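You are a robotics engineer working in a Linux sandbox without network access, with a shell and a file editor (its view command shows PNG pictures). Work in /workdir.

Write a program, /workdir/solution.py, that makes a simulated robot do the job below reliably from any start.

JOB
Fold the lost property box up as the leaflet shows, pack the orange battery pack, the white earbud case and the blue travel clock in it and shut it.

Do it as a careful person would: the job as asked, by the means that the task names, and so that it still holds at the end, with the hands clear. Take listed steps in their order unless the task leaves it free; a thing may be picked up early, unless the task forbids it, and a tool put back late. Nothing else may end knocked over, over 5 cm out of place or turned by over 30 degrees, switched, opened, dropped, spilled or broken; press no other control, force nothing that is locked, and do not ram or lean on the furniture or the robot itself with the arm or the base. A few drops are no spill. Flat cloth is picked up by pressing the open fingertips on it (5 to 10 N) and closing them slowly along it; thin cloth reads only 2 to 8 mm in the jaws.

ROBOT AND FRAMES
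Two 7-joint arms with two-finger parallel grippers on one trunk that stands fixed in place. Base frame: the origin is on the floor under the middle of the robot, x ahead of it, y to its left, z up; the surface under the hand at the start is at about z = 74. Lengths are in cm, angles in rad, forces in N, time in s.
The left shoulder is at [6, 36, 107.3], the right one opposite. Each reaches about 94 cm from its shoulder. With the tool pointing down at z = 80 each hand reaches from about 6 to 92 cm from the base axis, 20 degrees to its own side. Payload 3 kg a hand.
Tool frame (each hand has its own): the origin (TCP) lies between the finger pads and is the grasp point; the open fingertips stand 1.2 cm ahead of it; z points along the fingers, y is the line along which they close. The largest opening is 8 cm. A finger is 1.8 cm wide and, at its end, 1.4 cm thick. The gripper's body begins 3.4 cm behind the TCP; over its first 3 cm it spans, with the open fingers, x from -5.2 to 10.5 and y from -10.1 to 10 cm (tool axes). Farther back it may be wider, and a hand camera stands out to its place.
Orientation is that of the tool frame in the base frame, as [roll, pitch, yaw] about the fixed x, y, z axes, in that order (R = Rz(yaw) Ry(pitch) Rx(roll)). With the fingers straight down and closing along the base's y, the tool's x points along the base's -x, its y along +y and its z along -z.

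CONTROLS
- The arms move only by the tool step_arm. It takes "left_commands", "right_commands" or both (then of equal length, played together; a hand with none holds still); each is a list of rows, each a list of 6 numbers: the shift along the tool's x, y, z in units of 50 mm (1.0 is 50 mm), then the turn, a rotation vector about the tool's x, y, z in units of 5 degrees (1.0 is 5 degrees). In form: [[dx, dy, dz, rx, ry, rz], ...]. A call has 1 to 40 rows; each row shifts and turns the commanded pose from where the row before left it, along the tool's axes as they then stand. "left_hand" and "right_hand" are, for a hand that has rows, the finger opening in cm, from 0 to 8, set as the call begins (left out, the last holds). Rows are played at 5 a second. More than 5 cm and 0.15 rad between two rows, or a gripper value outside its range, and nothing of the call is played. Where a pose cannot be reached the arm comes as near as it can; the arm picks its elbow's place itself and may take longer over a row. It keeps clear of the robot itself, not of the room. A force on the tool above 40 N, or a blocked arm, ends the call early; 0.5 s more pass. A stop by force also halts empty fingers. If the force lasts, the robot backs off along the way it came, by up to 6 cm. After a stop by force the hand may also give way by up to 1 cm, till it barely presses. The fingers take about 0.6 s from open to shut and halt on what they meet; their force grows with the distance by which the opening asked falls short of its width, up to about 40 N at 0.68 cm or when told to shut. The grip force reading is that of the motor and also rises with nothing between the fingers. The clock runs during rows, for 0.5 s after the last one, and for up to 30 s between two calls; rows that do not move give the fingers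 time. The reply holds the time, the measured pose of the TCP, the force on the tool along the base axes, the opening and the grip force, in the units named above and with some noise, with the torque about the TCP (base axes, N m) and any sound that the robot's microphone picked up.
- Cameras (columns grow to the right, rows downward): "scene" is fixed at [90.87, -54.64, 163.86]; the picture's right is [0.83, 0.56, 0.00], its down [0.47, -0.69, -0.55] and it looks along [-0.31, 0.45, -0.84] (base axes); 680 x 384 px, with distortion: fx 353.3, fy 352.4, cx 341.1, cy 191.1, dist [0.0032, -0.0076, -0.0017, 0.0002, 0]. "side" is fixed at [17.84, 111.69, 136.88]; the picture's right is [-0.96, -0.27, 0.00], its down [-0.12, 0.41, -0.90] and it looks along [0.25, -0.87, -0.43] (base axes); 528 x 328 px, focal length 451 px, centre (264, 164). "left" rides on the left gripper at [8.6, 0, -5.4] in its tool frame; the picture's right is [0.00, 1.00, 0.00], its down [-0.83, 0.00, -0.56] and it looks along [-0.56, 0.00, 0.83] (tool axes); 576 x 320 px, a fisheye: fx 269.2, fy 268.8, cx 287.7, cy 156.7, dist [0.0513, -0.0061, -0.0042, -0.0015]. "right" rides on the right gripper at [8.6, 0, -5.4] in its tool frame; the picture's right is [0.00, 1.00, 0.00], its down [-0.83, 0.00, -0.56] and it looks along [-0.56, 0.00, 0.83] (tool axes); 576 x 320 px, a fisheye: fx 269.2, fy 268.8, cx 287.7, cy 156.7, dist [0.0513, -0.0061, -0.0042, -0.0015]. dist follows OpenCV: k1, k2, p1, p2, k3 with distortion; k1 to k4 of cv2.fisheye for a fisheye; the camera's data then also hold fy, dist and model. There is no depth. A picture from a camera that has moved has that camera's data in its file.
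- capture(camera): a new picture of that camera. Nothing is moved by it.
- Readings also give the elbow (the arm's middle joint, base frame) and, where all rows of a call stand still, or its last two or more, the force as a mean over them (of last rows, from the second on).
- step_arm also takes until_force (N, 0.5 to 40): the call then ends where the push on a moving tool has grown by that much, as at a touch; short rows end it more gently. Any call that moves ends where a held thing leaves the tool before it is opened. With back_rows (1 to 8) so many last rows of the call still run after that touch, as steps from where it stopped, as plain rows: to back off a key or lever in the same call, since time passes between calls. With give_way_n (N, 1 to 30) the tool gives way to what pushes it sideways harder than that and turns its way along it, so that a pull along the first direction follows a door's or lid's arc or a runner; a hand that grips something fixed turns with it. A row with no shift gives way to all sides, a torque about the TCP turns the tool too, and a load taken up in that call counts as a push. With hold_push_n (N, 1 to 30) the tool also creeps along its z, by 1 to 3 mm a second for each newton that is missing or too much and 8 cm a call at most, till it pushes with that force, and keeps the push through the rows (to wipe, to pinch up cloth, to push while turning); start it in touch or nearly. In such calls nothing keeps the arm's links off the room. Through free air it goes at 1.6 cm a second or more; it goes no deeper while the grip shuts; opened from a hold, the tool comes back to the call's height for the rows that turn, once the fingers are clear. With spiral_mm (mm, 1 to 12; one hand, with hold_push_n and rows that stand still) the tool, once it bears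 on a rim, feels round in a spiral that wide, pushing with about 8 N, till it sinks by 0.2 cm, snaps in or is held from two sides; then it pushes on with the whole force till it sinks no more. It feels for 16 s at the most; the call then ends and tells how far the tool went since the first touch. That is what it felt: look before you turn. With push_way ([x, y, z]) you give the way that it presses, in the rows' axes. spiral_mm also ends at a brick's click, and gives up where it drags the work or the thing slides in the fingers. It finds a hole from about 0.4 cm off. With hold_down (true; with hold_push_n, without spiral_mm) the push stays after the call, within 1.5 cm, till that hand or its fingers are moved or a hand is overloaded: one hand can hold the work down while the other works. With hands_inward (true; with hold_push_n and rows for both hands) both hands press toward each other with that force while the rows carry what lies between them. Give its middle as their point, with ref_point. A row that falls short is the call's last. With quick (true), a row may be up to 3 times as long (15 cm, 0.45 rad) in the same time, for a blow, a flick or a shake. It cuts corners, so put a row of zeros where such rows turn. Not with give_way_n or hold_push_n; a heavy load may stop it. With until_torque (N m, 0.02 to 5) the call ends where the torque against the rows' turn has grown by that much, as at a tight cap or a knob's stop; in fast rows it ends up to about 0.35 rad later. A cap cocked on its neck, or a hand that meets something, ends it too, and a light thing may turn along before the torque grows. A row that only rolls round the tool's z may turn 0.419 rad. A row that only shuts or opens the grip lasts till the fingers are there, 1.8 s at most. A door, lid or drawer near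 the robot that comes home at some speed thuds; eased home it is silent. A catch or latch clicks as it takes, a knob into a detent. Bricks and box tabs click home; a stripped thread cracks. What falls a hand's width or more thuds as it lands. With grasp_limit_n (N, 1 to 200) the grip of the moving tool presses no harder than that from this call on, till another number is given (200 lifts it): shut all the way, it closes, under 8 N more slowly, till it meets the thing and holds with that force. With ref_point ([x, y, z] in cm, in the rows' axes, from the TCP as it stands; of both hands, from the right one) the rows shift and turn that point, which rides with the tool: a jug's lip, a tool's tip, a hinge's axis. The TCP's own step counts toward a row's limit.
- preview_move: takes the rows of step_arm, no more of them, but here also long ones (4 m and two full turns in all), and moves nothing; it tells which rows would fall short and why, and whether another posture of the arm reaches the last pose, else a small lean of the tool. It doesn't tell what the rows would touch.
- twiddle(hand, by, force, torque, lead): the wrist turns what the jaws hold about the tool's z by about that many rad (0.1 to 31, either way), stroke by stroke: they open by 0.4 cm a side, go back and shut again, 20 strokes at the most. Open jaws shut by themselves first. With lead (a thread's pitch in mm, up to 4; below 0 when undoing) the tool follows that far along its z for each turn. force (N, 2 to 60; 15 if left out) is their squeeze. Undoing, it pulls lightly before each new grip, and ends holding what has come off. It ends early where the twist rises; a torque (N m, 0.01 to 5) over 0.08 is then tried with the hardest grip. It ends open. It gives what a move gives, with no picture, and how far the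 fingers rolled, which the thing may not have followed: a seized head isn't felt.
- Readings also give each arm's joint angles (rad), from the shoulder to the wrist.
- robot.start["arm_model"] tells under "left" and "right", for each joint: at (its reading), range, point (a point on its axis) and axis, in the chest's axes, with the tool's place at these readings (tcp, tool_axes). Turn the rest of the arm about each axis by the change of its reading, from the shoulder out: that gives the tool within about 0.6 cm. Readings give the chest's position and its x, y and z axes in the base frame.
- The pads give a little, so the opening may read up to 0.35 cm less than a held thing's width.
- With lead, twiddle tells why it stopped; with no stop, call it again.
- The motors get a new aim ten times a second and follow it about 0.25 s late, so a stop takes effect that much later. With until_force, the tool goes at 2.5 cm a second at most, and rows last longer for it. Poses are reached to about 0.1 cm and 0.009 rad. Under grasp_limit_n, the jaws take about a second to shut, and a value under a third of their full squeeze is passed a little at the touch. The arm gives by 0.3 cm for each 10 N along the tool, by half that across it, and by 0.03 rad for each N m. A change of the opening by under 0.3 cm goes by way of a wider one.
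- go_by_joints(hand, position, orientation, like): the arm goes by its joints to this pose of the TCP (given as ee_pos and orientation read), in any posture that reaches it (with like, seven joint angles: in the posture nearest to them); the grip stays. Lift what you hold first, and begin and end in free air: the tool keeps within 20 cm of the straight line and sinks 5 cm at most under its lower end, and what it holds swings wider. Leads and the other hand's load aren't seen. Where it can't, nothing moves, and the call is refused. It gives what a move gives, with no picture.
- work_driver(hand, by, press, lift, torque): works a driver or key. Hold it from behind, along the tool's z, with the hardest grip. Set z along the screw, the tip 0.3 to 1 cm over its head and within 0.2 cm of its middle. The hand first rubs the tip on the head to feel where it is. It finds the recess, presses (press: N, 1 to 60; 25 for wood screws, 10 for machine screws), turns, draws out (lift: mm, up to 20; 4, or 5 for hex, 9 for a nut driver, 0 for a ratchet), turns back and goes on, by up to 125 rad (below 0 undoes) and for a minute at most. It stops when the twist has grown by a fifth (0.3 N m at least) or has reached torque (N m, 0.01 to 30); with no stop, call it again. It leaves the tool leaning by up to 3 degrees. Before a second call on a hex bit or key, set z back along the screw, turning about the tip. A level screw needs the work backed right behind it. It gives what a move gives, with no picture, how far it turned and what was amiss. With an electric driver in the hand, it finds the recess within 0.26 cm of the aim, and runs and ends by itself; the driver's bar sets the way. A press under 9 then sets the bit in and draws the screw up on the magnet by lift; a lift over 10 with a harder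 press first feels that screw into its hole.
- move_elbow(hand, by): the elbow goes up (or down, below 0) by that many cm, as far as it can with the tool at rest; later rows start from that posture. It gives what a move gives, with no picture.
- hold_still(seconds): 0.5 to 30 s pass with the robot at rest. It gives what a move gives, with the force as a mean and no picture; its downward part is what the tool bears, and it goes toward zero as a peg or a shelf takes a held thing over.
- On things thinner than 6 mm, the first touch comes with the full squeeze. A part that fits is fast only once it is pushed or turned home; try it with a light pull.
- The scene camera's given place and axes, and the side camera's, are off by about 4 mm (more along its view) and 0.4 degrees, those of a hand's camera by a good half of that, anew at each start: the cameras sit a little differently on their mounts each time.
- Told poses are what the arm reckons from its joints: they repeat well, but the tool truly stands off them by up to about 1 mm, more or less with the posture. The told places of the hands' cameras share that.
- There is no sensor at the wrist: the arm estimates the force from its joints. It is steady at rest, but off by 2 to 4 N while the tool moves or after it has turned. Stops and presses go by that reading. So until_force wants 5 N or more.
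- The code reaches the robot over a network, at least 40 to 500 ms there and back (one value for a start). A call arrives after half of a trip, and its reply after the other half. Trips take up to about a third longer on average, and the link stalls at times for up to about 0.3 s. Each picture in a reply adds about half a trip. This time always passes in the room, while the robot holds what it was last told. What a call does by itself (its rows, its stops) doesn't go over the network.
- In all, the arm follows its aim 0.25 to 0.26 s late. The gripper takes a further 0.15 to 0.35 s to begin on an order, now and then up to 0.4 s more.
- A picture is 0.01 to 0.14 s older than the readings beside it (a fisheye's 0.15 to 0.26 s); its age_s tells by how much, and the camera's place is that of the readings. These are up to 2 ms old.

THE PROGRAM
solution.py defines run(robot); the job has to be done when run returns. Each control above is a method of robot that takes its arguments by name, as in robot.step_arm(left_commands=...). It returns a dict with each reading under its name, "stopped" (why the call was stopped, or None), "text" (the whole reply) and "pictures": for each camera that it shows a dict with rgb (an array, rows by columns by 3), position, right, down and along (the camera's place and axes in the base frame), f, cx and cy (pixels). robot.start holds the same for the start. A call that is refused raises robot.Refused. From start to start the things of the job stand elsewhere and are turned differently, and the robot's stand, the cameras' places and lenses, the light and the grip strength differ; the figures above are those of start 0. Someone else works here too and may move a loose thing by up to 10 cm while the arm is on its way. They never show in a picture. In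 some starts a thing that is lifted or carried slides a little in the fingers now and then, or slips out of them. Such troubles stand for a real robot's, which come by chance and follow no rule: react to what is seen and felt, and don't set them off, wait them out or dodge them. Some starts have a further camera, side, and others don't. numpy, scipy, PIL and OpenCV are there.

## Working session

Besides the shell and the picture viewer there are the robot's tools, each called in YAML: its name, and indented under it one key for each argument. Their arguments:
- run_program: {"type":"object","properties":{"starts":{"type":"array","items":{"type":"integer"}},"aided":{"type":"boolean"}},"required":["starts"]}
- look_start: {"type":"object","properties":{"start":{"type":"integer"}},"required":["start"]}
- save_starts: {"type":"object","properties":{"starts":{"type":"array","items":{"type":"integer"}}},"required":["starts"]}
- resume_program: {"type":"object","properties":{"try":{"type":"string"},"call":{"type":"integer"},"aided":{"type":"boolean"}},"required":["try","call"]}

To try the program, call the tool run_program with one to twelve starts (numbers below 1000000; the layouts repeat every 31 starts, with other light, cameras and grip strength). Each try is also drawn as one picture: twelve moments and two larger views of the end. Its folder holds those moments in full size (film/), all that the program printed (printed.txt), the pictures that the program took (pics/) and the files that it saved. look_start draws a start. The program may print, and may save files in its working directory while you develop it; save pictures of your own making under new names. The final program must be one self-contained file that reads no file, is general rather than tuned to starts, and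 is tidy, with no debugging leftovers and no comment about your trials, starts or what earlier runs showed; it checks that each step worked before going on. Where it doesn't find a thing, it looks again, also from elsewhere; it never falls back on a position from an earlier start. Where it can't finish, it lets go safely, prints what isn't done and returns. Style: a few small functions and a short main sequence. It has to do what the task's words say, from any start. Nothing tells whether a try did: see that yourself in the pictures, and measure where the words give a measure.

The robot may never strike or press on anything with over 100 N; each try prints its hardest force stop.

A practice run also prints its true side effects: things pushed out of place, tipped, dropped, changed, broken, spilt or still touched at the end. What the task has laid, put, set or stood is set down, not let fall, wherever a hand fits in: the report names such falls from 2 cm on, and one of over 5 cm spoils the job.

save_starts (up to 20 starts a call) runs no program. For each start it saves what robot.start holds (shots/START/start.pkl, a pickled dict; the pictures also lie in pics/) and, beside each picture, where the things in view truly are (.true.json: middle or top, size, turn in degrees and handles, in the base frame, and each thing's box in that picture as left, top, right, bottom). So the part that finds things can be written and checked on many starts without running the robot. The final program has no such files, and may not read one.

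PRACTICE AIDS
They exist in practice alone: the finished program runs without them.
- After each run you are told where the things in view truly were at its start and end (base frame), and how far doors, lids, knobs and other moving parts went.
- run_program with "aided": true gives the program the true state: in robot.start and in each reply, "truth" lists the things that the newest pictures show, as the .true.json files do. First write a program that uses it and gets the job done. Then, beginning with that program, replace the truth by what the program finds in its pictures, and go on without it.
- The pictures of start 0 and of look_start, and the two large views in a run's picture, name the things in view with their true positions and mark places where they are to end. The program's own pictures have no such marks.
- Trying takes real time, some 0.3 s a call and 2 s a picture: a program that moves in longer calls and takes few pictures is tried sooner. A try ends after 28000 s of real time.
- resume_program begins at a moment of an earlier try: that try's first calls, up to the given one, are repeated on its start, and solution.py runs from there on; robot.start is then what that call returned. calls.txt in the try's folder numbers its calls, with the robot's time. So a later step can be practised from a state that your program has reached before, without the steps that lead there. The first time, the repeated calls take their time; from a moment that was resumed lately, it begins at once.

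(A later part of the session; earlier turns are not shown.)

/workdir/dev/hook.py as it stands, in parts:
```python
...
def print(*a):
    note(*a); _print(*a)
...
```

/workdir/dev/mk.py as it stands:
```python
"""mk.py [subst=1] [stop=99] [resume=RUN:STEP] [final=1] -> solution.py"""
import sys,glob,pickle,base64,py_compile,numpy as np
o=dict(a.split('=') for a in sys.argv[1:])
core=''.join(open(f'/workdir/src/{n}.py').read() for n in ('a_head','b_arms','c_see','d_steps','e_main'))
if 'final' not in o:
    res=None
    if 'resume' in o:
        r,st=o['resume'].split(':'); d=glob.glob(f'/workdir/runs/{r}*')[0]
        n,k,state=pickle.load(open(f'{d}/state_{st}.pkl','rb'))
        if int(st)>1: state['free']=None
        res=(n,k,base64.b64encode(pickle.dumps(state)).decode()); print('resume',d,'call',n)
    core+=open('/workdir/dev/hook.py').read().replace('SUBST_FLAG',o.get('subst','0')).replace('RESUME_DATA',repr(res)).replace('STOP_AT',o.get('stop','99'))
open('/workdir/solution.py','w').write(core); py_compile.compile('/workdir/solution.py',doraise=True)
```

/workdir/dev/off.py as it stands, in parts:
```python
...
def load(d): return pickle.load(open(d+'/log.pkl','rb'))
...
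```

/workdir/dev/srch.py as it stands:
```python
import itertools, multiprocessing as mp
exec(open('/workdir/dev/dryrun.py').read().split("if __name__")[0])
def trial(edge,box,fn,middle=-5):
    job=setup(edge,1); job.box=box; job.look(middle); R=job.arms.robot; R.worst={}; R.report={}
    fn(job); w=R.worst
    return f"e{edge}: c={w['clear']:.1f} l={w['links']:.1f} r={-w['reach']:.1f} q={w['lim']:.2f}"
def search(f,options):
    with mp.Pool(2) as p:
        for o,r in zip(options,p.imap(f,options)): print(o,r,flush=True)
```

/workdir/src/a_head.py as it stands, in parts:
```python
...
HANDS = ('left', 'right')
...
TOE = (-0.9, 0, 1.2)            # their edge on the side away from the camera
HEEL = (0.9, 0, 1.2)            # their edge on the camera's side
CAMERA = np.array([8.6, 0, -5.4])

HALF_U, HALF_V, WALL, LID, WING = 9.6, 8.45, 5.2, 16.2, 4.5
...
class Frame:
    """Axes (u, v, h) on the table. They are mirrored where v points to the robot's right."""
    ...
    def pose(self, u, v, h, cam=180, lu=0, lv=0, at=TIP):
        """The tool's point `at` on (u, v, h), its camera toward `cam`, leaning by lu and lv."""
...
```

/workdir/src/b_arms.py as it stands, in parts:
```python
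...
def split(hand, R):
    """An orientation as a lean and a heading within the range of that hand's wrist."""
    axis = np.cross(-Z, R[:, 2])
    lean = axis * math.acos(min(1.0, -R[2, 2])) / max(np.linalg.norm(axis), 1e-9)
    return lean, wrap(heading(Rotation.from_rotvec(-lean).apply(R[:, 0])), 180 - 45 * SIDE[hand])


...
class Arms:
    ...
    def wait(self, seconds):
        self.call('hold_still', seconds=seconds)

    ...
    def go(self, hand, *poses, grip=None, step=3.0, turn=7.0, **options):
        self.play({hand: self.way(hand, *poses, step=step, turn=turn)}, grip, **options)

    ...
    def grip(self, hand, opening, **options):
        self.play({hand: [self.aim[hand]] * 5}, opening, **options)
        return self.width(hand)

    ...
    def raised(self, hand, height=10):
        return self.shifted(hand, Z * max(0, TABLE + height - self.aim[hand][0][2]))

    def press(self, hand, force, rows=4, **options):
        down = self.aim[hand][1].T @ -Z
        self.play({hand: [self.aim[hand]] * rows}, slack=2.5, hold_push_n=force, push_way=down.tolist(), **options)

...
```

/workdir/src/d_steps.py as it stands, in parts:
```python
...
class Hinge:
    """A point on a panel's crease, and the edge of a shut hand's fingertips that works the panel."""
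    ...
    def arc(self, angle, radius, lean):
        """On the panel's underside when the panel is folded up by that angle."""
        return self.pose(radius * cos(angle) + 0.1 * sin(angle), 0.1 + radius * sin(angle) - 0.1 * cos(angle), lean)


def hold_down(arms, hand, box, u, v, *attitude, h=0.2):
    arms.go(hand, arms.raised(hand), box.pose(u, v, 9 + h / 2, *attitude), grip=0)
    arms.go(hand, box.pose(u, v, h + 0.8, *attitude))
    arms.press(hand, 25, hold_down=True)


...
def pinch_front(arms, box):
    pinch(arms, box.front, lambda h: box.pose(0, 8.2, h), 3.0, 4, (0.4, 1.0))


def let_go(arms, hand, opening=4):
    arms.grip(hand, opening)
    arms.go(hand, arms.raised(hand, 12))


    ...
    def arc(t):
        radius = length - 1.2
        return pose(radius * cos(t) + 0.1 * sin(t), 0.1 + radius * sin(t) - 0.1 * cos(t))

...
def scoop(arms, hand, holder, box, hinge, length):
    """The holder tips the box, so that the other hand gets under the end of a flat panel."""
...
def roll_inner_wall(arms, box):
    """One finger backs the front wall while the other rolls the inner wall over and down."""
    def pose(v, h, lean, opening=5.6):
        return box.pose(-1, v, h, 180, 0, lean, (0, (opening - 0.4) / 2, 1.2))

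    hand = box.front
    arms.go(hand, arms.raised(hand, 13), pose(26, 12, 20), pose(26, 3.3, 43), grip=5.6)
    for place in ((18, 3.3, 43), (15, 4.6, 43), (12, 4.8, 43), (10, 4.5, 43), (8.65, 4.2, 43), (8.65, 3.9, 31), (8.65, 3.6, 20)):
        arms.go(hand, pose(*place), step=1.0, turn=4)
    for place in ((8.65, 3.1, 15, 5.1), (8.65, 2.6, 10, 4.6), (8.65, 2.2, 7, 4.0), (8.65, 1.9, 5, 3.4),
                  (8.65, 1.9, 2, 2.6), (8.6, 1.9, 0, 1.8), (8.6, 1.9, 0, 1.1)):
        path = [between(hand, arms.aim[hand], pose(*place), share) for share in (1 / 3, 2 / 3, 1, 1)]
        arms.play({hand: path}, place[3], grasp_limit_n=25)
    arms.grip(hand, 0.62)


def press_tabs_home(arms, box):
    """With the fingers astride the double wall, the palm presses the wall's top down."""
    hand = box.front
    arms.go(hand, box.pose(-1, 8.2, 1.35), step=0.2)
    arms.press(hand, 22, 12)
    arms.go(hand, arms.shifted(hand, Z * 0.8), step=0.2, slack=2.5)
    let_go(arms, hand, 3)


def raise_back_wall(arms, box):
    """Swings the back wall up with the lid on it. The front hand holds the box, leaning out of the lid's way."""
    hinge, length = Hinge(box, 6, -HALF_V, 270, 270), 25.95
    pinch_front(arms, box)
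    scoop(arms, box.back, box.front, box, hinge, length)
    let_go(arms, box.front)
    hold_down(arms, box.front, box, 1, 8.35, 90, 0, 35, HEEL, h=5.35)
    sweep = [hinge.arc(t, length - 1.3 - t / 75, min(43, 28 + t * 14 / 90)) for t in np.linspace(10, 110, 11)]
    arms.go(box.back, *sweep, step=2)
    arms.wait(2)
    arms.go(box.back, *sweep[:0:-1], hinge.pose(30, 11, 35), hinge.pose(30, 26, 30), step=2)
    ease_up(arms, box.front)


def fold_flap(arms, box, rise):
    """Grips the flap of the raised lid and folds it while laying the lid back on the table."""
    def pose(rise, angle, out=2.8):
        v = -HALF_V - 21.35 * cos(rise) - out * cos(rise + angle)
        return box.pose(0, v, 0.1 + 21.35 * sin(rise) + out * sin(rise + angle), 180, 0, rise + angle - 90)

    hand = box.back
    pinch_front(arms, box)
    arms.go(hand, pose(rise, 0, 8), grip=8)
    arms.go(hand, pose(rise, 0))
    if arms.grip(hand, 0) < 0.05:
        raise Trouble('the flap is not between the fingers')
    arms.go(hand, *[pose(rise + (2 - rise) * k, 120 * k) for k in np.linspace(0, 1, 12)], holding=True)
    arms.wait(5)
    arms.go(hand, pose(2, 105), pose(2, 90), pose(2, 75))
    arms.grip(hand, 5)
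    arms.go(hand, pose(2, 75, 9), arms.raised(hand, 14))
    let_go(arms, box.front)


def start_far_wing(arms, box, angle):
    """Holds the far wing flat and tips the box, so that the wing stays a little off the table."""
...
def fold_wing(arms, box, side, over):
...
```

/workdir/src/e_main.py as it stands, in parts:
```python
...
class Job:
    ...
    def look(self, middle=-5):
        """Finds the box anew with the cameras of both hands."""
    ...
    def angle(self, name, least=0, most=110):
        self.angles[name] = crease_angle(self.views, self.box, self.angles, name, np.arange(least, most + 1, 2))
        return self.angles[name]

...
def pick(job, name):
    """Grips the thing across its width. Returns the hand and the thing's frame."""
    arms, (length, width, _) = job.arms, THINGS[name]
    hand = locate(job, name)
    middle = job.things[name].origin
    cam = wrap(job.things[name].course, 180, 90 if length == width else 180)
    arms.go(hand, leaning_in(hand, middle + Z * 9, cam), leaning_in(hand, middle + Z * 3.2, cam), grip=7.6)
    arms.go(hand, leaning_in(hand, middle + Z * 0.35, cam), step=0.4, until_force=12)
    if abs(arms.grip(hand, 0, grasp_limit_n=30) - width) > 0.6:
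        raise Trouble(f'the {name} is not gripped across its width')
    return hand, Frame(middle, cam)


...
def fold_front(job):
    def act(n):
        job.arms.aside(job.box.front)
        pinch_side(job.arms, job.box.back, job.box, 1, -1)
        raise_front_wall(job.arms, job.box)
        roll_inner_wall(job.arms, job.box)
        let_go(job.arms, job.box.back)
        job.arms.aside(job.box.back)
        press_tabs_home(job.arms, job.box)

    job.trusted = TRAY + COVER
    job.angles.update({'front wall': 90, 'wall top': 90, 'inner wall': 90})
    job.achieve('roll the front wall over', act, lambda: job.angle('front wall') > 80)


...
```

```bash
cd /workdir; grep -n "fold_front" runs/037_start1/detail.txt; python3 dev/lg.py 037_start12 215 248 | cut -c1-150; echo; python3 dev/lg.py 037_start18 234 248| cut -c1-150;  python3 dev/lg.py 036_start12 214 226| cut -c1-150
```

```text
15:  !![236] fold_front/act/let_go: stopped in row 5 (left hand): the held thing left the tool; the commanded pose is now the measured one
16:  !![240] fold_front/act/press_tabs_home: heard: click, click
17:  !![241] fold_front/act/press_tabs_home: stopped in row 4 (left hand): the force on the tool passed its limit at 40 N (the readings are from after the stop); the commanded pose is now the mea
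19:[254] fold_front box=[60.8 -4.3],84 err=[0.29 0.07],-0.7 FW=90 WT=93 IW=86 NS=90 NFE=90 FS=91 FFE=90
215 pinch l[ 9.67 -5.72  8.95] F[-1  0  2] w=4.46 FW=0 WT=0 IW=0 BW=-0 lid=0 flap=0 NS=85 NW=0 NBE=93 NFE=82 FS=85 FW=1 FBE=91 FFE=82 B=[56.9  3.4],-8
216 pinch l[ 9.62 -5.67  3.25] F[0 0 2] w=4.46  
217 pinch l[ 9.52 -5.84  3.27] F[0 1 2] w=0.16 FS=90 B=[56.9  3.4],-81 
218 scoop r[ 6.99 23.06  2.21] F[-1  0  4] w=0.0  
219 scoop l[ 8.17 -5.66  9.  ] F[0 1 2] w=0.16 lid=-1 B=[56.4  3.4],-80 
220 scoop r[ 7.42 19.1   2.22] F[1 4 2] w=0.0  
221 scoop l[ 9.57 -5.69  3.27] F[ 0 -1  1] w=0.16 FW=13 WT=7 IW=6 lid=0 B=[56.8  3.5],-81 
222 raise_front_wa r[6.91 8.92 9.08] F[-2  4  2] w=0.0 FW=88 WT=6 IW=5 NFE=89 FFE=90 B=[57.   3.3],-80 
223 raise_front_wa l[ 9.55 -5.63  3.28] F[ 0 -1  2] w=0.16 r[6.9  9.03 9.1 ] F[-2  4  2] w=0.0  
224 raise_front_wa r[ 6.81 18.31  8.9 ] F[-1  0  2] w=0.0 FW=46 WT=1 IW=1 NFE=82 FFE=88 B=[57.   3.3],-80 
225 roll_inner_wal r[-0.63 24.26  5.06] F[-1 -1  1] w=5.59  
226 roll_inner_wal r[-0.74 16.14  5.05] F[-1  1  0] w=5.59 FW=59 NFE=84 B=[56.8  3.4],-81 
227 roll_inner_wal r[-0.8  13.16  6.42] F[ 0  2 -1] w=5.59 FW=79 WT=2 NS=83 NFE=88 FFE=89 B=[56.9  3.4],-81 
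228 roll_inner_wal r[-0.8  10.31  6.57] F[ 0  4 -3] w=5.56 FW=90 WT=10 IW=8 NFE=91 B=[56.8  3.5],-81 
229 roll_inner_wal r[-0.78  8.4   6.31] F[0 3 0] w=5.56 WT=28 IW=13 NFE=93 B=[56.8  3.6],-81 
230 roll_inner_wal r[-0.8   6.92  5.96] F[0 4 1] w=5.59 WT=44 NFE=94 FFE=93 B=[56.8  3.5],-81 
231 roll_inner_wal r[-0.79  6.58  5.23] F[1 3 2] w=5.59 WT=62 NS=86 FFE=90 B=[56.8  3.5],-81 
232 roll_inner_wal r[-0.91  6.3   4.55] F[-2  2  1] w=5.59 WT=78 IW=11 NS=88 B=[56.9  3.4],-81 
233 roll_inner_wal r[-0.91  6.4   3.68] F[-1  1  2] w=5.12 FW=89 WT=94 NS=90 NFE=90 B=[56.9  3.4],-81 
234 roll_inner_wal r[-0.97  6.57  3.02] F[0 0 2] w=4.62 WT=99 IW=20 B=[56.9  3.3],-80 
235 roll_inner_wal r[-1.09  6.77  2.37] F[0 0 2] w=4.04 IW=32 B=[57.   3.3],-80 
236 roll_inner_wal r[-1.11  7.11  2.  ] F[0 0 2] w=3.45 IW=42 B=[57.   3.3],-80 
237 roll_inner_wal r[-1.1   7.4   1.95] F[ 1 -1  2] w=2.62 IW=52 B=[57.   3.2],-80 
238 roll_inner_wal r[-1.19  7.74  1.94] F[-1  0  2] w=1.78 IW=64 B=[57.1  3.2],-80 
239 roll_inner_wal r[-1.26  7.9   1.92] F[ 0 -2  3] w=1.38 WT=88 IW=80 B=[57.1  3.1],-79 
240 roll_inner_wal r[-1.29  8.08  1.93] F[-1  0  3] w=0.97 FW=90 WT=76 IW=98 B=[57.1  3.2],-79 
241 let_go l[ 9.58 -5.75  3.26] F[0 1 1] w=3.96 IW=99 B=[57.1  3.1],-79 
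242 let_go l[ 9.57 -5.8  10.92] F[1 0 2] w=3.96 WT=75 B=[57.1  3.1],-79 
243 aside l[ -1.79 -41.8   23.87] F[1 0 0] w=3.96 IW=102 B=[57.1  3.2],-80 
244 press_tabs_hom r[-1.14  8.13  1.83] F[-3  6 13] w=0.87 WT=73 B=[57.1  3.2],-80 
245 press_tabs_hom r[-1.13  8.11  0.86] F[-4  6 23] w=0.79 IW=104 B=[57.2  3.3],-80 
246 press_tabs_hom r[-1.14  8.22  0.87] F[3 3 7] w=0.76  
247 let_go r[-1.    8.24  0.9 ] F[0 3 1] w=2.95  
248 let_go r[-1.02  8.12 10.5 ] F[0 2 0] w=2.95  

234 roll_inner_wal l[-1.12  6.31  3.65] F[1 1 2] w=5.1 FW=89 WT=94 IW=12 BW=-0 lid=0 flap=0 NS=90 NW=0 NBE=92 NFE=91 FS=90 FW=1 FBE=92 FFE=90 B=[65.9 
235 roll_inner_wal l[-1.15  6.47  2.97] F[0 2 4] w=4.62 WT=99 IW=20 NFE=90 B=[65.9 -6. ],86 
236 roll_inner_wal l[-1.2   6.68  2.5 ] F[0 1 4] w=4.05 IW=30 B=[66. -6.],86 
237 roll_inner_wal l[-1.02  6.99  1.96] F[0 0 2] w=3.43 IW=43 B=[65.9 -6. ],87 
238 roll_inner_wal l[-1.14  7.39  1.92] F[-1 -1  2] w=2.62 IW=53 B=[65.9 -6. ],86 
239 roll_inner_wal l[-1.16  7.71  1.9 ] F[1 0 1] w=1.84 IW=64 B=[65.9 -5.9],86 
240 roll_inner_wal l[-1.23  7.81  1.97] F[-1 -2  2] w=1.35 WT=86 IW=82 B=[66.  -5.8],86 
241 roll_inner_wal l[-1.29  8.22  1.93] F[-2  1  3] w=0.65 WT=77 IW=104 B=[66.  -6.1],86 
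242 let_go r[ 9.48 -5.9   3.21] F[-1  3  1] w=3.97  
243 let_go r[ 9.44 -5.85 10.94] F[-2  2  0] w=3.97  
244 aside r[-16.11 -38.85  23.98] F[-1  2  0] w=3.97  
245 press_tabs_hom l[-1.18  8.21  1.87] F[-1  2 11] w=0.65 WT=82 IW=98 B=[66.2 -6.2],87 
246 press_tabs_hom l[-1.07  8.22  0.81] F[-6  2 23] w=0.65 WT=90 IW=91 B=[66.2 -6.3],87 
247 press_tabs_hom l[-1.08  8.22  0.82] F[2 0 7] w=0.65  
248 let_go l[-1.07  8.16  0.83] F[0 2 2] w=3.05 IW=90 B=[66.2 -6.1],87 
214 roll_inner_wal r[-1.06  6.35  3.71] F[-1  1  2] w=5.08 FW=89 WT=94 IW=11 BW=-0 lid=0 flap=0 NS=90 NW=0 NBE=91 NFE=92 FS=90 FW=1 FBE=91 FFE=90 B=[5
215 roll_inner_wal r[-1.    6.58  3.  ] F[-1  1  2] w=4.59 WT=100 IW=19 NFE=90 B=[56.1  3.3],-82 
216 roll_inner_wal r[-1.3   6.67  2.41] F[-1  0  2] w=4.02 IW=31 B=[56.2  3.2],-81 
217 roll_inner_wal r[-1.15  6.97  1.96] F[-1 -1  2] w=3.44 IW=41 B=[56.2  3.2],-81 
218 roll_inner_wal r[-1.28  7.42  1.98] F[ 1 -1  1] w=2.66 IW=51 B=[56.2  3.2],-81 
219 roll_inner_wal r[-1.36  7.7   1.9 ] F[-1  0  2] w=1.76 IW=62 B=[56.3  3.2],-81 
220 roll_inner_wal r[-1.31  7.92  1.9 ] F[-1 -2  3] w=1.43 WT=90 IW=78 B=[56.2  3.1],-81 
221 roll_inner_wal r[-1.27  8.02  1.94] F[-2 -1  3] w=1.03 WT=77 IW=96 B=[56.2  3.1],-81 
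222 let_go l[ 9.52 -5.78  3.33] F[1 0 2] w=3.96 FW=90 WT=74 IW=101 B=[56.2  3.1],-81 
223 let_go l[ 9.53 -5.72 10.84] F[-1  1  2] w=3.96 WT=73 IW=105 B=[56.3  3.2],-81 
224 aside l[ 9.56 -5.79 13.69] F[0 0 1] w=3.96 WT=81 IW=98 B=[56.3  3.2],-81 stopped in row 5 (right hand): the held 
225 back_off l[ 9.64 -5.62 13.71] F[0 0 2] w=3.96 WT=82 B=[56.2  3.3],-81 
226 back_off l[ 9.56 -7.54 18.3 ] F[0 0 1] w=3.96 WT=83 IW=97 B=[56.2  3.3],-81 
```

```bash
cd /workdir
python3 - <<'E'
p='src/d_steps.py'; s=open(p).read()
a=s.index('def raise_back_wall('); b=s.index('def fold_flap(')
s=s[:a]+'''def raise_back_wall(arms, box):
    """Swings the back wall up with the lid on it, while the front hand holds the front wall."""
    hinge, length = Hinge(box, 6, -HALF_V, 270, 270), 25.95
    pinch_front(arms, box)
    scoop(arms, box.back, box.front, box, hinge, length)
    sweep = [hinge.arc(t, length - 1.3 - t / 75, 28 + t * 14 / 90) for t in range(10, 91, 10)]
    arms.go(box.back, *sweep, step=2)
    arms.wait(4)
    arms.go(box.back, *sweep[:0:-1], hinge.pose(30, 9, 32), hinge.pose(30, 26, 30), step=2)
    let_go(arms, box.front)


'''+s[b:]
s=s.replace('''def hold_down(arms, hand, box, u, v, *attitude, h=0.2):
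    arms.go(hand, arms.raised(hand), box.pose(u, v, 9 + h / 2, *attitude), grip=0)
    arms.go(hand, box.pose(u, v, h + 0.8, *attitude))
    arms.press(hand, 25, hold_down=True)
''','''def hold_down(arms, hand, box, u, v, *attitude):
    arms.go(hand, arms.raised(hand), box.pose(u, v, 9, *attitude), grip=0)
    arms.go(hand, box.pose(u, v, 1.0, *attitude))
    arms.press(hand, 23, hold_down=True)
''')
s=s.replace("    arms.grip(hand, 0.62)\n","    arms.grip(hand, 0, grasp_limit_n=30)\n")
a=s.index('def press_tabs_home('); b=s.index('def raise_back_wall(')
s=s[:a]+'''def press_tabs_home(arms, box, clicks):
    """The fingers slide down the double wall till the palm presses its top and the tabs click."""
    hand = box.front
    for _ in range(3):
        arms.grip(hand, 0, grasp_limit_n=5)
        arms.go(hand, box.pose(-1, 8.2, 0.1), step=0.1, pressing=True, slack=2.5)
        arms.go(hand, box.pose(-1, 8.2, 1.0), step=0.15)
        if arms.clicks >= clicks:
            break
        arms.grip(hand, 0, grasp_limit_n=200)
    let_go(arms, hand, 3)


'''+s[b:]
open(p,'w').write(s)
p='src/a_head.py'; s=open(p).read()
s=s.replace("HEEL = (0.9, 0, 1.2)            # their edge on the camera's side\n","")
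open(p,'w').write(s)
p='src/e_main.py'; s=open(p).read()
s=s.replace("press_tabs_home(job.arms, job.box)\n\n","press_tabs_home(job.arms, job.box, both_tabs)\n\n    both_tabs = job.arms.clicks + 2\n")
s=s.replace("act, lambda: job.angle('front wall') > 80)","act, lambda: job.arms.clicks >= both_tabs)")
open(p,'w').write(s)
E
grep -n "def let_go" -A4 src/d_steps.py; python3 dev/mk.py subst=1
```

```text
52:def let_go(arms, hand, opening=4):
53-    arms.grip(hand, opening)
54-    arms.go(hand, arms.raised(hand, 12))
55-
56-
```

run_program:
  starts: [1,12,18,3]
  aided: true

```text
start 1: the program ran to its end; ended at 1049 s after 468 calls; force stops 0; side effects: none; picture: runs/038_start1/film.png
truly, at the start (base frame, cm): lost property box middle [68.5, 1.4, 74.1], turned 172.0 degrees; orange battery pack middle [60.3, -35.3, 75.1], turned 73.0 degrees; lost property box inside top [68.5, 1.2, 74.2], turned 172.0 degrees; white earbud case middle [75.0, -40.8, 75.1], turned 143.0 degrees; blue travel clock middle [61.1, 40.8, 74.9], turned 138.0 degrees; lost property box lid flap middle [64.0, -30.4, 74.1], turned to -0.0 degrees (shut 90.0, open 0.0); lost property box lid middle [65.5, -20.2, 74.1], turned to -0.0 degrees (shut 90.0, open 0.0); lost property box right front ear middle [58.0, 14.1, 74.1], turned to 0.0 degrees (shut 90.0, open 0.0); lost property box wall top middle [70.5, 15.1, 74.1], turned to -0.0 degrees (shut 90.0, open 0.0); lost property box right lid wing middle [54.2, -19.0, 74.1], turned to 0.0 degrees (shut 90.0, open 0.0); lost property box front wall middle [70.1, 12.3, 74.1], turned to -0.0 degrees (shut 90.0, open 0.0); lost property box inner wall middle [70.9, 17.9, 74.1], turned to -0.0 degrees (shut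 90.0, open 0.0); lost property box left lid wing middle [76.6, -22.1, 74.1], turned to 0.0 degrees (shut 90.0, open 0.0); lost property box right side middle [56.4, 3.1, 74.1], turned to 0.0 degrees (shut 90.0, open 0.0); lost property box back wall middle [67.0, -9.6, 74.1], turned to -0.0 degrees (shut 90.0, open 0.0); lost property box left front ear middle [82.2, 10.7, 74.1], turned to -0.0 degrees (shut 90.0, open 0.0)
truly, at the end (base frame, cm): lost property box middle [64.1, 17.1, 74.1], turned -179.0 degrees; orange battery pack middle [64.3, 13.7, 75.2], turned 1.0 degrees; lost property box inside top [64.1, 17.0, 74.2], turned -179.0 degrees; white earbud case middle [68.5, 19.1, 75.3], turned -179.0 degrees; blue travel clock middle [59.6, 19.1, 75.1], turned -176.0 degrees; lost property box wall top middle [64.0, 25.4, 79.3], turned to 87.9 degrees (shut 90.0, open 0.0); lost property box front wall middle [64.0, 25.6, 76.7], turned to 89.5 degrees (shut 90.0, open 0.0); lost property box lid flap middle [64.0, 24.8, 77.0], turned to 87.3 degrees (shut 90.0, open 0.0); lost property box back wall middle [64.2, 8.6, 76.7], turned to 87.7 degrees (shut 90.0, open 0.0); lost property box inner wall middle [64.0, 25.1, 76.8], turned to 91.3 degrees (shut 90.0, open 0.0); lost property box left front ear middle [70.7, 25.5, 76.7], turned to 89.6 degrees (shut 90.0, open 0.0); lost property box left back ear middle [71.0, 9.0, 76.7], turned to 89.5 degrees (shut 90.0, open 0.0); lost property box right front ear middle [57.3, 25.3, 76.7], turned to 89.6 degrees (shut 90.0, open 0.0); lost property box right back ear middle [57.4, 8.8, 76.7], turned to 89.5 degrees (shut 90.0, open 0.0); lost property box lid middle [64.1, 16.6, 79.3], turned to 92.5 degrees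 (shut 90.0, open 0.0); lost property box left lid wing middle [73.2, 17.1, 77.2], turned to 93.8 degrees (shut 90.0, open 0.0)
truly, parts that move: lost property box lid flap turns from 90 (shut) to 0 (open) degrees: -0 at the start, -0.3 to 123.9 on the way, 87.3 at the end; lost property box lid turns from 90 (shut) to 0 (open) degrees: -0 at the start, -0.5 to 92.5 on the way, 92.5 at the end; lost property box right front ear turns from 90 (shut) to 0 (open) degrees: 0 at the start, -29.3 to 140.9 on the way, 89.6 at the end; lost property box wall top turns from 90 (shut) to 0 (open) degrees: -0 at the start, -0 to 99.5 on the way, 87.9 at the end; lost property box right lid wing turns from 90 (shut) to 0 (open) degrees: 0 at the start, 0 to 156.2 on the way, 89.8 at the end; lost property box front wall turns from 90 (shut) to 0 (open) degrees: -0 at the start, -0 to 90.6 on the way, 89.5 at the end; lost property box inner wall turns from 90 (shut) to 0 (open) degrees: -0 at the start, -0 to 103.5 on the way, 91.3 at the end; lost property box left lid wing turns from 90 (shut) to 0 (open) degrees: 0 at the start, -0.1 to 160.8 on the way, 93.8 at the end
The box is folded, packed and shut.

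start 12: the program ran to its end; ended at 978 s after 471 calls; force stops 1, the hardest at 40 N; side effects: none; picture: runs/038_start12/film.png
truly, at the start (base frame, cm): lost property box middle [60.2, 5.1, 74.1], turned 10.0 degrees; orange battery pack middle [58.3, -29.6, 75.0], turned -75.0 degrees; lost property box inside top [60.2, 5.2, 74.2], turned 10.0 degrees; white earbud case middle [80.3, -44.8, 75.1], turned -130.0 degrees; blue travel clock middle [66.7, 45.9, 74.9], turned -138.0 degrees; lost property box inner wall middle [63.0, -11.4, 74.1], turned to -0.0 degrees (shut 90.0, open 0.0); lost property box left front ear middle [50.1, -8.0, 74.1], turned to -0.0 degrees (shut 90.0, open 0.0); lost property box wall top middle [62.5, -8.7, 74.1], turned to -0.0 degrees (shut 90.0, open 0.0); lost property box front wall middle [62.0, -5.9, 74.1], turned to -0.0 degrees (shut 90.0, open 0.0); lost property box lid middle [56.5, 26.5, 74.1], turned to 0.0 degrees (shut 90.0, open 0.0); lost property box right lid wing middle [67.6, 28.8, 74.1], turned to 0.0 degrees (shut 90.0, open 0.0); lost property box lid flap middle [54.8, 36.7, 74.1], turned to 0.0 degrees (shut 90.0, open 0.0); lost property box back wall middle [58.3, 16.0, 74.1], turned to -0.0 degrees (shut 90.0, open 0.0); lost property box left lid wing middle [45.3, 25.0, 74.1], turned to 0.0 degrees (shut 90.0, open 0.0); lost property box right back ear middle [70.3, 17.9, 74.1], turned to 0.0 degrees (shut 90.0, open 0.0); lost property box left side middle [48.1, 3.0, 74.1], turned to 0.0 degrees (shut 90.0, open 0.0)
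truly, at the end (base frame, cm): lost property box middle [58.9, -16.9, 74.1], turned 0.0 degrees; orange battery pack middle [58.8, -13.3, 75.2], turned 1.0 degrees; lost property box inside top [58.9, -16.8, 74.2], turned 0.0 degrees; white earbud case middle [63.4, -18.7, 75.3], turned 180.0 degrees; blue travel clock middle [54.4, -18.7, 75.1], turned -180.0 degrees; lost property box wall top middle [59.0, -25.1, 79.3], turned to 86.1 degrees (shut 90.0, open 0.0); lost property box front wall middle [59.0, -25.4, 76.7], turned to 89.5 degrees (shut 90.0, open 0.0); lost property box lid flap middle [59.0, -24.5, 77.1], turned to 87.5 degrees (shut 90.0, open 0.0); lost property box back wall middle [58.9, -8.3, 76.7], turned to 87.7 degrees (shut 90.0, open 0.0); lost property box inner wall middle [59.0, -24.9, 76.8], turned to 93.1 degrees (shut 90.0, open 0.0); lost property box right front ear middle [65.6, -25.1, 76.7], turned to 89.6 degrees (shut 90.0, open 0.0); lost property box right back ear middle [65.7, -8.6, 76.7], turned to 89.5 degrees (shut 90.0, open 0.0); lost property box left front ear middle [52.3, -25.1, 76.7], turned to 89.6 degrees (shut 90.0, open 0.0); lost property box left back ear middle [52.1, -8.7, 76.7], turned to 89.5 degrees (shut 90.0, open 0.0); lost property box lid middle [58.9, -16.3, 79.3], turned to 92.4 degrees (shut 90.0, open 0.0); lost property box right lid wing middle [68.1, -16.7, 77.2], turned to 93.8 degrees (shut 90.0, open 0.0)
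truly, parts that move: lost property box inner wall turns from 90 (shut) to 0 (open) degrees: -0 at the start, -0 to 107 on the way, 93.1 at the end; lost property box left front ear turns from 90 (shut) to 0 (open) degrees: -0 at the start, -29 to 140.7 on the way, 89.6 at the end; lost property box wall top turns from 90 (shut) to 0 (open) degrees: -0 at the start, -0 to 100.3 on the way, 86.1 at the end; lost property box front wall turns from 90 (shut) to 0 (open) degrees: -0 at the start, -0 to 90.6 on the way, 89.5 at the end; lost property box lid turns from 90 (shut) to 0 (open) degrees: 0 at the start, -0.9 to 92.4 on the way, 92.4 at the end; lost property box right lid wing turns from 90 (shut) to 0 (open) degrees: 0 at the start, -0.1 to 161.7 on the way, 93.8 at the end; lost property box lid flap turns from 90 (shut) to 0 (open) degrees: 0 at the start, -0.3 to 119.3 on the way, 87.5 at the end; lost property box back wall turns from 90 (shut) to 0 (open) degrees: -0 at the start, -1.6 to 90.5 on the way, 87.7 at the end
  !![228] fold_front/act/press_tabs_home: heard: click, click | stopped in row 17 (right hand): the force on the tool passed its limit at 40 N (the readings are from after the stop); the comma
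roll the front wall over: stopped in row 17 (right hand): the force on the tool passed its limit at 40 N (the readings are from after the stop); the commanded pose is now the measured one
The box is folded, packed and shut.

start 18: the program ran to its end; ended at 1079 s after 495 calls; force stops 0; side effects: none; picture: runs/038_start18/film.png
truly, at the start (base frame, cm): lost property box middle [70.9, 0.7, 74.1], turned -169.0 degrees; orange battery pack middle [64.1, -36.9, 75.0], turned 108.0 degrees; lost property box inside top [70.9, 0.6, 74.2], turned -169.0 degrees; white earbud case middle [83.7, -44.3, 75.1], turned 118.0 degrees; blue travel clock middle [69.9, 36.9, 74.9], turned -164.0 degrees; lost property box wall top middle [68.1, 14.3, 74.1], turned to -0.0 degrees (shut 90.0, open 0.0); lost property box front wall middle [68.7, 11.6, 74.1], turned to -0.0 degrees (shut 90.0, open 0.0); lost property box inner wall middle [67.5, 17.1, 74.1], turned to -0.0 degrees (shut 90.0, open 0.0); lost property box right lid wing middle [64.2, -23.2, 74.1], turned to 0.0 degrees (shut 90.0, open 0.0); lost property box right front ear middle [56.7, 9.2, 74.1], turned to -0.0 degrees (shut 90.0, open 0.0); lost property box left front ear middle [80.6, 14.1, 74.1], turned to -0.0 degrees (shut 90.0, open 0.0); lost property box lid flap middle [77.2, -30.7, 74.1], turned to 0.0 degrees (shut 90.0, open 0.0); lost property box right side middle [58.9, -1.7, 74.1], turned to 0.0 degrees (shut 90.0, open 0.0); lost property box lid middle [75.2, -20.6, 74.1], turned to 0.0 degrees (shut 90.0, open 0.0); lost property box left side middle [82.8, 3.1, 74.1], turned to 0.0 degrees (shut 90.0, open 0.0); lost property box right back ear middle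 [61.1, -12.5, 74.1], turned to 0.0 degrees (shut 90.0, open 0.0)
truly, at the end (base frame, cm): lost property box middle [65.8, 16.9, 74.1], turned -179.0 degrees; orange battery pack middle [65.9, 13.1, 75.2], turned -179.0 degrees; lost property box inside top [65.8, 16.7, 74.2], turned -179.0 degrees; white earbud case middle [70.3, 18.7, 75.3], turned -178.0 degrees; blue travel clock middle [61.3, 18.6, 75.1], turned -179.0 degrees; lost property box wall top middle [65.6, 25.1, 79.3], turned to 84.9 degrees (shut 90.0, open 0.0); lost property box front wall middle [65.6, 25.3, 76.7], turned to 89.5 degrees (shut 90.0, open 0.0); lost property box back wall middle [65.9, 8.3, 76.7], turned to 87.9 degrees (shut 90.0, open 0.0); lost property box inner wall middle [65.6, 24.8, 76.8], turned to 94.3 degrees (shut 90.0, open 0.0); lost property box lid flap middle [65.6, 24.5, 76.9], turned to 87.2 degrees (shut 90.0, open 0.0); lost property box left front ear middle [72.3, 25.2, 76.7], turned to 89.6 degrees (shut 90.0, open 0.0); lost property box left back ear middle [72.7, 8.8, 76.7], turned to 89.5 degrees (shut 90.0, open 0.0); lost property box right front ear middle [58.9, 25.0, 76.7], turned to 89.6 degrees (shut 90.0, open 0.0); lost property box right back ear middle [59.1, 8.5, 76.7], turned to 89.8 degrees (shut 90.0, open 0.0); lost property box lid middle [65.8, 16.3, 79.2], turned to 92.7 degrees (shut 90.0, open 0.0); lost property box left lid wing middle [74.9, 16.8, 77.2], turned to 94.0 degrees (shut 90.0, open 0.0)
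truly, parts that move: lost property box wall top turns from 90 (shut) to 0 (open) degrees: -0 at the start, -0 to 99.5 on the way, 84.9 at the end; lost property box front wall turns from 90 (shut) to 0 (open) degrees: -0 at the start, -0 to 90.6 on the way, 89.5 at the end; lost property box inner wall turns from 90 (shut) to 0 (open) degrees: -0 at the start, -0.1 to 105.3 on the way, 94.3 at the end; lost property box right lid wing turns from 90 (shut) to 0 (open) degrees: 0 at the start, 0 to 158.2 on the way, 90.2 at the end; lost property box right front ear turns from 90 (shut) to 0 (open) degrees: -0 at the start, -38.2 to 141.6 on the way, 89.6 at the end; lost property box left front ear turns from 90 (shut) to 0 (open) degrees: -0 at the start, -42.9 to 142.1 on the way, 89.6 at the end; lost property box lid flap turns from 90 (shut) to 0 (open) degrees: 0 at the start, -1.2 to 119.4 on the way, 87.2 at the end; lost property box right side turns from 90 (shut) to 0 (open) degrees: 0 at the start, 0 to 153 on the way, 89.3 at the end
moving the orange battery pack aside: stopped in row 6 (right hand): the force on the tool changed by as much as was asked; the commanded pose now lies on the row's line, as far along as the tool got
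The box is folded, packed and shut.

start 3: the program ran to its end; ended at 736 s after 351 calls; force stops 0; side effects: none; picture: runs/038_start3/film.png
truly, at the start (base frame, cm): lost property box middle [58.8, 19.8, 74.1], turned -174.0 degrees; orange battery pack middle [68.2, -28.0, 75.0], turned 176.0 degrees; lost property box inside top [58.8, 19.7, 74.2], turned -174.0 degrees; white earbud case middle [47.7, -23.9, 75.1], turned 12.0 degrees; blue travel clock middle [64.1, 47.9, 74.9], turned -63.0 degrees; lost property box right front ear middle [45.5, 29.6, 74.1], turned to -0.0 degrees (shut 90.0, open 0.0); lost property box right side middle [46.7, 18.5, 74.1], turned to 0.0 degrees (shut 90.0, open 0.0); lost property box front wall middle [57.6, 30.9, 74.1], turned to -0.0 degrees (shut 90.0, open 0.0); lost property box wall top middle [57.3, 33.7, 74.1], turned to -0.0 degrees (shut 90.0, open 0.0); lost property box lid flap middle [62.4, -12.0, 74.1], turned to 0.0 degrees (shut 90.0, open 0.0); lost property box inner wall middle [57.0, 36.4, 74.1], turned to -0.0 degrees (shut 90.0, open 0.0); lost property box lid middle [61.2, -1.8, 74.1], turned to 0.0 degrees (shut 90.0, open 0.0); lost property box right lid wing middle [50.0, -3.4, 74.1], turned to 0.0 degrees (shut 90.0, open 0.0); lost property box right back ear middle [47.9, 7.6, 74.1], turned to 0.0 degrees (shut 90.0, open 0.0); lost property box left lid wing middle [72.5, -0.9, 74.1], turned to 0.0 degrees (shut 90.0, open 0.0); lost property box back wall middle [60.0, 8.8, 74.1], turned to -0.0 degrees (shut 90.0, open 0.0)
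truly, at the end (base frame, cm): lost property box middle [44.3, 19.6, 74.1], turned -178.0 degrees; orange battery pack middle [68.2, -28.0, 75.0], turned 176.0 degrees; lost property box inside top [44.3, 19.4, 74.2], turned -178.0 degrees; white earbud case middle [44.0, -40.0, 75.1], turned -1.0 degrees; blue travel clock middle [64.1, 47.9, 74.9], turned -63.0 degrees; lost property box right lid wing middle [35.8, -2.9, 76.2], turned to 93.2 degrees (shut 90.0, open 0.0); lost property box left back ear middle [51.3, 11.7, 76.7], turned to 91.9 degrees (shut 90.0, open 0.0); lost property box lid flap middle [45.3, -11.1, 76.2], turned to 68.5 degrees (shut 90.0, open 0.0); lost property box lid middle [45.0, -2.2, 74.1], turned to 0.0 degrees (shut 90.0, open 0.0); lost property box left lid wing middle [56.3, -2.2, 74.4], turned to 7.9 degrees (shut 90.0, open 0.0); lost property box back wall middle [44.6, 8.5, 74.1], turned to 0.0 degrees (shut 90.0, open 0.0); lost property box left side middle [53.8, 19.9, 76.7], turned to 90.0 degrees (shut 90.0, open 0.0); lost property box right back ear middle [37.7, 11.2, 76.7], turned to 90.5 degrees (shut 90.0, open 0.0); lost property box wall top middle [44.0, 27.8, 79.3], turned to 87.2 degrees (shut 90.0, open 0.0); lost property box right side middle [34.6, 19.2, 76.7], turned to 89.2 degrees (shut 90.0, open 0.0); lost property box left front ear middle [50.7, 28.0, 76.7], turned to 89.6 degrees (shut 90.0, open 0.0)
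truly, parts that move: lost property box right front ear turns from 90 (shut) to 0 (open) degrees: -0 at the start, -42.6 to 141.8 on the way, 89.6 at the end; lost property box right side turns from 90 (shut) to 0 (open) degrees: 0 at the start, 0 to 154.4 on the way, 89.2 at the end; lost property box front wall turns from 90 (shut) to 0 (open) degrees: -0 at the start, -0 to 90.6 on the way, 89.5 at the end; lost property box wall top turns from 90 (shut) to 0 (open) degrees: -0 at the start, -0 to 99.5 on the way, 87.2 at the end; lost property box lid flap turns from 90 (shut) to 0 (open) degrees: 0 at the start, -0.6 to 119.6 on the way, 68.5 at the end; lost property box inner wall turns from 90 (shut) to 0 (open) degrees: -0 at the start, -0 to 103.9 on the way, 92 at the end; lost property box lid turns from 90 (shut) to 0 (open) degrees: 0 at the start, -1 to 14.6 on the way, 0 at the end; lost property box right lid wing turns from 90 (shut) to 0 (open) degrees: 0 at the start, 0 to 158.1 on the way, 93.2 at the end
moving the white earbud case aside: the white earbud case is not gripped across its width
  !![345] fold_wings/look: right hand out of reach, approached as far as the arm can: row 1 (row 1: joint 5, 6 at its end (1 is at the shoulder); short by 0.6 cm and 0.0 rad)
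Stopped: the right hand fell short by 2.6 cm. Not done: the wings, packing, shutting the lid.
  !![350] back_off: right hand out of reach, approached as far as the arm can: row 1 (row 1: joint 5, 6 at its end (1 is at the shoulder); short by 0.6 cm and 0.0 rad)
while backing off: the right hand fell short by 4.6 cm
  !![351] back_off: right hand out of reach, approached as far as the arm can: row 1 (row 1: joint 5, 6 at its end (1 is at the shoulder); short by 0.8 cm and 0.0 rad)
while backing off: the right hand fell short by 1.7 cm
```

```bash
cd /workdir
python3 dev/lg.py 038_start12 225 229| cut -c1-150;python3 dev/lg.py 038_start1 225 240| cut -c1-150|grep press; python3 dev/lg.py 038_start18 15 22 | cut -c1-150; grep "seen\|orang\|white" runs/038_start18/detail.txt runs/038_start3/detail.txt; python3 - <<'E'
exec(open('/workdir/dev/off.py').read())
L,S=load('runs/038_start3')
for n,tag,name,a,r in L:
    if n>=322 and 'right_elbow' in r and (name!='step_arm' or 'right_commands' in a): print(n,tag[-12:],name[:5],*[(np.array(r[h+'_joint angles']),np.array(r[h+'_ee_pos']).round()) for h in ['right']])
print(pickle.load(open('shots/0/start.pkl','rb'))['arm_model']['right']['range'])
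E
```

```text
225 let_go l[ 9.45 -5.81 10.84] F[-1  0  2] w=3.96 FW=90 WT=73 IW=107 BW=-0 lid=-0 flap=0 NS=90 NW=0 NBE=92 NFE=90 FS=90 FW=1 FBE=92 FFE=90 B=[56.   3
226 aside l[ -3.51 -41.38  23.99] F[1 1 1] w=3.96  
227 press_tabs_hom r[-1.14  8.21  1.97] F[-1  1  4] w=0.61  
228 press_tabs_hom r[-1.25  8.27  0.76] F[0 0 1] w=0.65 WT=92 IW=88 B=[55.9  3.4],-83 stopped in row 17 (right hand): the forc
229 back_off r[-1.25  8.26  0.77] F[0 0 0] w=2.44 WT=91 B=[55.9  3.4],-83 
229 press_tabs_hom l[-1.32  8.21  1.89] F[0 1 0] w=0.62  
230 press_tabs_hom l[-1.35  8.25  0.75] F[-2  2 13] w=0.66 WT=93 IW=87 B=[60.7 -4. ],87 
231 press_tabs_hom l[-1.32  8.26  1.  ] F[-1  0 -1] w=0.64  
15 look_at_thing r[-13.06 -35.97  18.37] F[0 2 0] w=7.99 FW=-0 WT=-0 IW=-0 BW=-0 lid=0 flap=0 NS=0 NW=0 NBE=0 NFE=-0 FS=0 FW=0 FBE=0 FFE=-0 B=[70.9  0
16 look_at_thing l[-14.08  46.92  23.93] F[0 1 0] w=7.99 r[-13.07 -35.97  18.39] F[0 2 0] w=7.99  
18 pick r[-13.72 -35.67   3.22] F[-1 -1  0] w=7.59  
19 pick r[-13.76 -35.64   1.99] F[0 0 1] w=7.61  stopped in row 6 (right hand): the force
20 back_off r[-13.74 -35.63   2.  ] F[0 1 0] w=7.61  
21 back_off r[-13.74 -35.71   6.93] F[-1  0 -1] w=7.59  
22 back_off r[-13.77 -35.75  13.85] F[0 0 0] w=7.59  
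runs/038_start18/detail.txt:edge 55.25 box [71.07  0.86] 102 {'orang': array([ 64.35, -37.1 ]), 'white': array([ 84.45, -45.  ]), 'blue ': array([70.04, 36.95])}
runs/038_start18/detail.txt:[17] orang at [ 64.17 -36.96],108 err=[ 0.07 -0.06],0
runs/038_start18/detail.txt:moving the orange battery pack aside: stopped in row 6 (right hand): the force on the tool changed by as much as was asked; the commanded pose now lies on the row's line, as far along as the tool got
runs/038_start18/detail.txt:[34] orang at [ 59.53 -42.4 ],112 err=[ 0.13 -0.1 ],1
runs/038_start18/detail.txt:[39] orang at [ 59.53 -42.36],112 err=[ 0.13 -0.06],1
runs/038_start18/detail.txt:   far side: seen 14.0 true 10.4
runs/038_start18/detail.txt:   back wall: seen 92.0 true 29.1
runs/038_start18/detail.txt:   lid: seen 104.0 true 3.8
runs/038_start18/detail.txt:   back wall: seen 92.0 true 29.1
runs/038_start18/detail.txt:   lid: seen 104.0 true 3.8
runs/038_start18/detail.txt:   flap: seen 0.0 true 69.2
runs/038_start18/detail.txt:[391] white at [ 83.73 -44.26],117 err=[0.03 0.04],-1
runs/038_start18/detail.txt:   white packed: seen True true True [4.49 1.8  1.3 ]
runs/038_start18/detail.txt:   blue  packed: seen True true True [-4.48  1.85  1.1 ]
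runs/038_start18/detail.txt:[431] orang at [ 61.4 -49.7],180 err=[-0.1 -0.1],0
runs/038_start18/detail.txt:   orang packed: seen True true True [-0.03 -3.66  1.2 ]
runs/038_start3/detail.txt:edge 35.0 box [58.62 19.98] 96 {'orang': array([ 68.09, -27.75]), 'white': array([ 47.65, -23.73]), 'blue ': array([63.87, 48.1 ])}
runs/038_start3/detail.txt:[17] white at [ 47.53 -23.77],11 err=[-0.17  0.13],-1
runs/038_start3/detail.txt:moving the white earbud case aside: the white earbud case is not gripped across its width
runs/038_start3/detail.txt:[35] white at [ 42.18 -24.8 ],16 err=[-0.12  0.1 ],-0
runs/038_start3/detail.txt:[40] white at [ 42.18 -24.82],17 err=[-0.12  0.08],1
runs/038_start3/detail.txt:   far front ear: seen 86.0 true 82.2
runs/038_start3/detail.txt:   back wall: seen 94.0 true 30.1
runs/038_start3/detail.txt:   lid: seen 110.0 true 1.8
runs/038_start3/detail.txt:   back wall: seen 94.0 true 30.1
runs/038_start3/detail.txt:   lid: seen 110.0 true 1.8
runs/038_start3/detail.txt:   flap: seen 0.0 true 68.8
runs/038_start3/detail.txt:   far wing: seen 4.0 true 7.7
322 art_far_wing hold_ (array([ 0.02,  0.8 ,  0.51,  1.91, -0.29,  0.61, -0.56]), array([57., -4., 76.]))
324 wing/ease_up step_ (array([ 0.01,  0.77,  0.53,  1.93, -0.28,  0.64, -0.56]), array([56., -4., 77.]))
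325 wing/ease_up step_ (array([-0.07,  0.59,  0.63,  1.97, -0.19,  0.78, -0.59]), array([57., -4., 86.]))
328 d_wings/look step_ (array([-0.09,  0.53,  0.66,  1.97, -0.15,  0.83, -0.61]), array([56., -4., 89.]))
329 d_wings/look step_ (array([-0.04,  0.05,  0.58,  2.25,  0.13,  1.08,  0.47]), array([46., -9., 98.]))
330 d_wings/look hold_ (array([-0.04,  0.05,  0.58,  2.24,  0.13,  1.08,  0.47]), array([46., -9., 98.]))
332 d_wings/look hold_ (array([-0.04,  0.05,  0.58,  2.24,  0.13,  1.08,  0.47]), array([46., -9., 98.]))
334 gs/fold_wing step_ (array([ 0.35, -0.31,  0.36,  2.94,  0.23,  0.51, -2.66]), array([ 32., -16.,  89.]))
338 /reach_under step_ (array([-1.24, -0.87,  2.31,  2.75, -0.42, -0.49, -1.42]), array([31., -7., 72.]))
339 _wing/crease step_ (array([-1.47, -0.51,  2.26,  2.74, -0.69, -0.25, -1.54]), array([34., -7., 78.]))
340 _wing/crease step_ (array([-1.64, -0.59,  2.36,  2.64, -0.74, -0.28, -1.54]), array([38., -7., 76.]))
341 _wing/crease hold_ (array([-1.64, -0.59,  2.36,  2.64, -0.74, -0.29, -1.54]), array([38., -7., 76.]))
342 _wing/crease step_ (array([-1.92, -0.4 ,  2.62,  2.23, -2.69, -0.57,  0.34]), array([32., -7., 85.]))
345 d_wings/look step_ (array([-2.06, -0.34,  2.81,  2.22, -2.86, -0.57,  0.52]), array([32., -7., 86.]))
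349 back_off step_ (array([-2.06, -0.34,  2.81,  2.22, -2.86, -0.57,  0.52]), array([32., -7., 86.]))
350 back_off step_ (array([-2.05, -0.33,  2.8 ,  2.23, -2.86, -0.57,  0.52]), array([32., -7., 87.]))
351 back_off step_ (array([-2.04, -0.31,  2.8 ,  2.24, -2.86, -0.56,  0.52]), array([32., -7., 87.]))
[[-2.86234, 2.86234], [-1.72788, 1.72788], [-2.86234, 2.86234], [0.10472, 3.03687], [-2.86234, 2.86234], [-0.57596, 3.12414], [-3.64774, 2.07694]]
```

```bash
cd /workdir; python3 - <<'E'
exec(open('/workdir/dev/off.py').read())
lim=np.array(pickle.load(open('shots/0/start.pkl','rb'))['arm_model']['right']['range'])
for d in sorted(glob.glob('runs/038*')):
    L,S=load(d); W={}
    for n,tag,name,a,r in L:
        for h in HANDS:
            if h+'_commands' in a:
                q=np.array(r[h+'_joint angles']); m=np.minimum(q-lim[:,0],lim[:,1]-q); m[3]=min(m[3],q[3]-.45)
                k=(tag.split('/')[0],h[0])
                if m.min()<W.get(k,(0.3,))[0]: W[k]=(m.min(),n,tag.split('/')[-1],q)
    print(d)
    for k,v in W.items(): print('  ',k,round(v[0],2),*v[1:])
E
cat > tmp/t6.py <<'E'
exec(open('/workdir/dev/srch.py').read())
def f(o):
    out=[]
    for edge in (35,40):
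        def fn(job):
            fold_wing(job.arms,job.box,-1,160); job.look(-12); fold_wing(job.arms,job.box,1,160)
        def fn2(job):
            pinch_front(job.arms,job.box); let_go(job.arms,job.box.front); raise_back_wall(job.arms,job.box); job.look(-12); fold_flap(job.arms,job.box,33); job.look(-12); start_far_wing(job.arms,job.box,39)
        out.append(trial(edge,Frame((edge+9.5,o),90),fn,-12)+' '+trial(edge,Frame((edge+9.5,o),90),fn2,-12))
    return ' | '.join(out)
search(f,[20,24,28,32])
E
python3 tmp/t6.py
```

```text
runs/038_start1
runs/038_start12
   ('fold_ears', 'l') 0.3 144 fold_ear [ 0.01  0.07  0.61  2.74  0.39  0.25 -0.89]
runs/038_start18
runs/038_start3
   ('clear_the_table', 'r') 0.25 49 move_thing [-0.01 -0.03 -0.1   2.79 -0.03  0.39 -0.08]
   ('bring_blank', 'r') 0.25 50 look [-0.01 -0.13 -0.1   2.78 -0.04  0.49 -0.07]
   ('fold_sides', 'l') 0.12 116 fold_side [ 0.7  -0.17  0.07  2.92  0.02  0.39 -2.4 ]
   ('fold_ears', 'r') 0.13 169 fold_ear [ 0.68 -0.06  0.22  2.91  0.63  0.19 -0.89]
   ('fold_ears', 'l') 0.16 186 fold_ear [ 0.23 -0.06  0.64  2.87  0.69  0.25 -1.06]
   ('fold_back', 'l') 0.11 280 scoop [ 0.55  0.23 -0.26  2.92  0.11 -0.3   0.2 ]
   ('fold_wings', 'l') 0.29 327 let_go [ 0.24 -0.01 -0.04  2.75  0.    0.4   0.21]
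   ('fold_wings', 'r') 0.0 345 look [-2.06 -0.34  2.81  2.22 -2.86 -0.57  0.52]
   ('back_off', 'r') 0.0 349 back_off [-2.06 -0.34  2.81  2.22 -2.86 -0.57  0.52]
20 e35: c=2.6 l=5.1 r=6.6 q=0.00 e35: c=9.4 l=11.1 r=0.0 q=0.11 | e40: c=2.6 l=5.1 r=0.0 q=0.16 e40: c=9.4 l=9.8 r=0.0 q=0.25
24 e35: c=2.6 l=5.3 r=0.0 q=0.14 e35: c=7.4 l=7.3 r=0.0 q=0.09 | e40: c=2.6 l=5.3 r=0.0 q=0.25 e40: c=7.7 l=7.9 r=0.0 q=0.23
28 e35: c=2.6 l=5.6 r=0.0 q=0.19 e35: c=4.6 l=3.6 r=0.0 q=0.08 | e40: c=2.6 l=5.6 r=0.0 q=0.32 e40: c=5.8 l=5.8 r=0.0 q=0.23
32 e35: c=2.6 l=5.8 r=0.0 q=0.12 e35: c=3.3 l=1.9 r=0.0 q=0.10 | e40: c=2.6 l=5.6 r=0.0 q=0.25 e40: c=4.4 l=4.1 r=0.0 q=0.24
```

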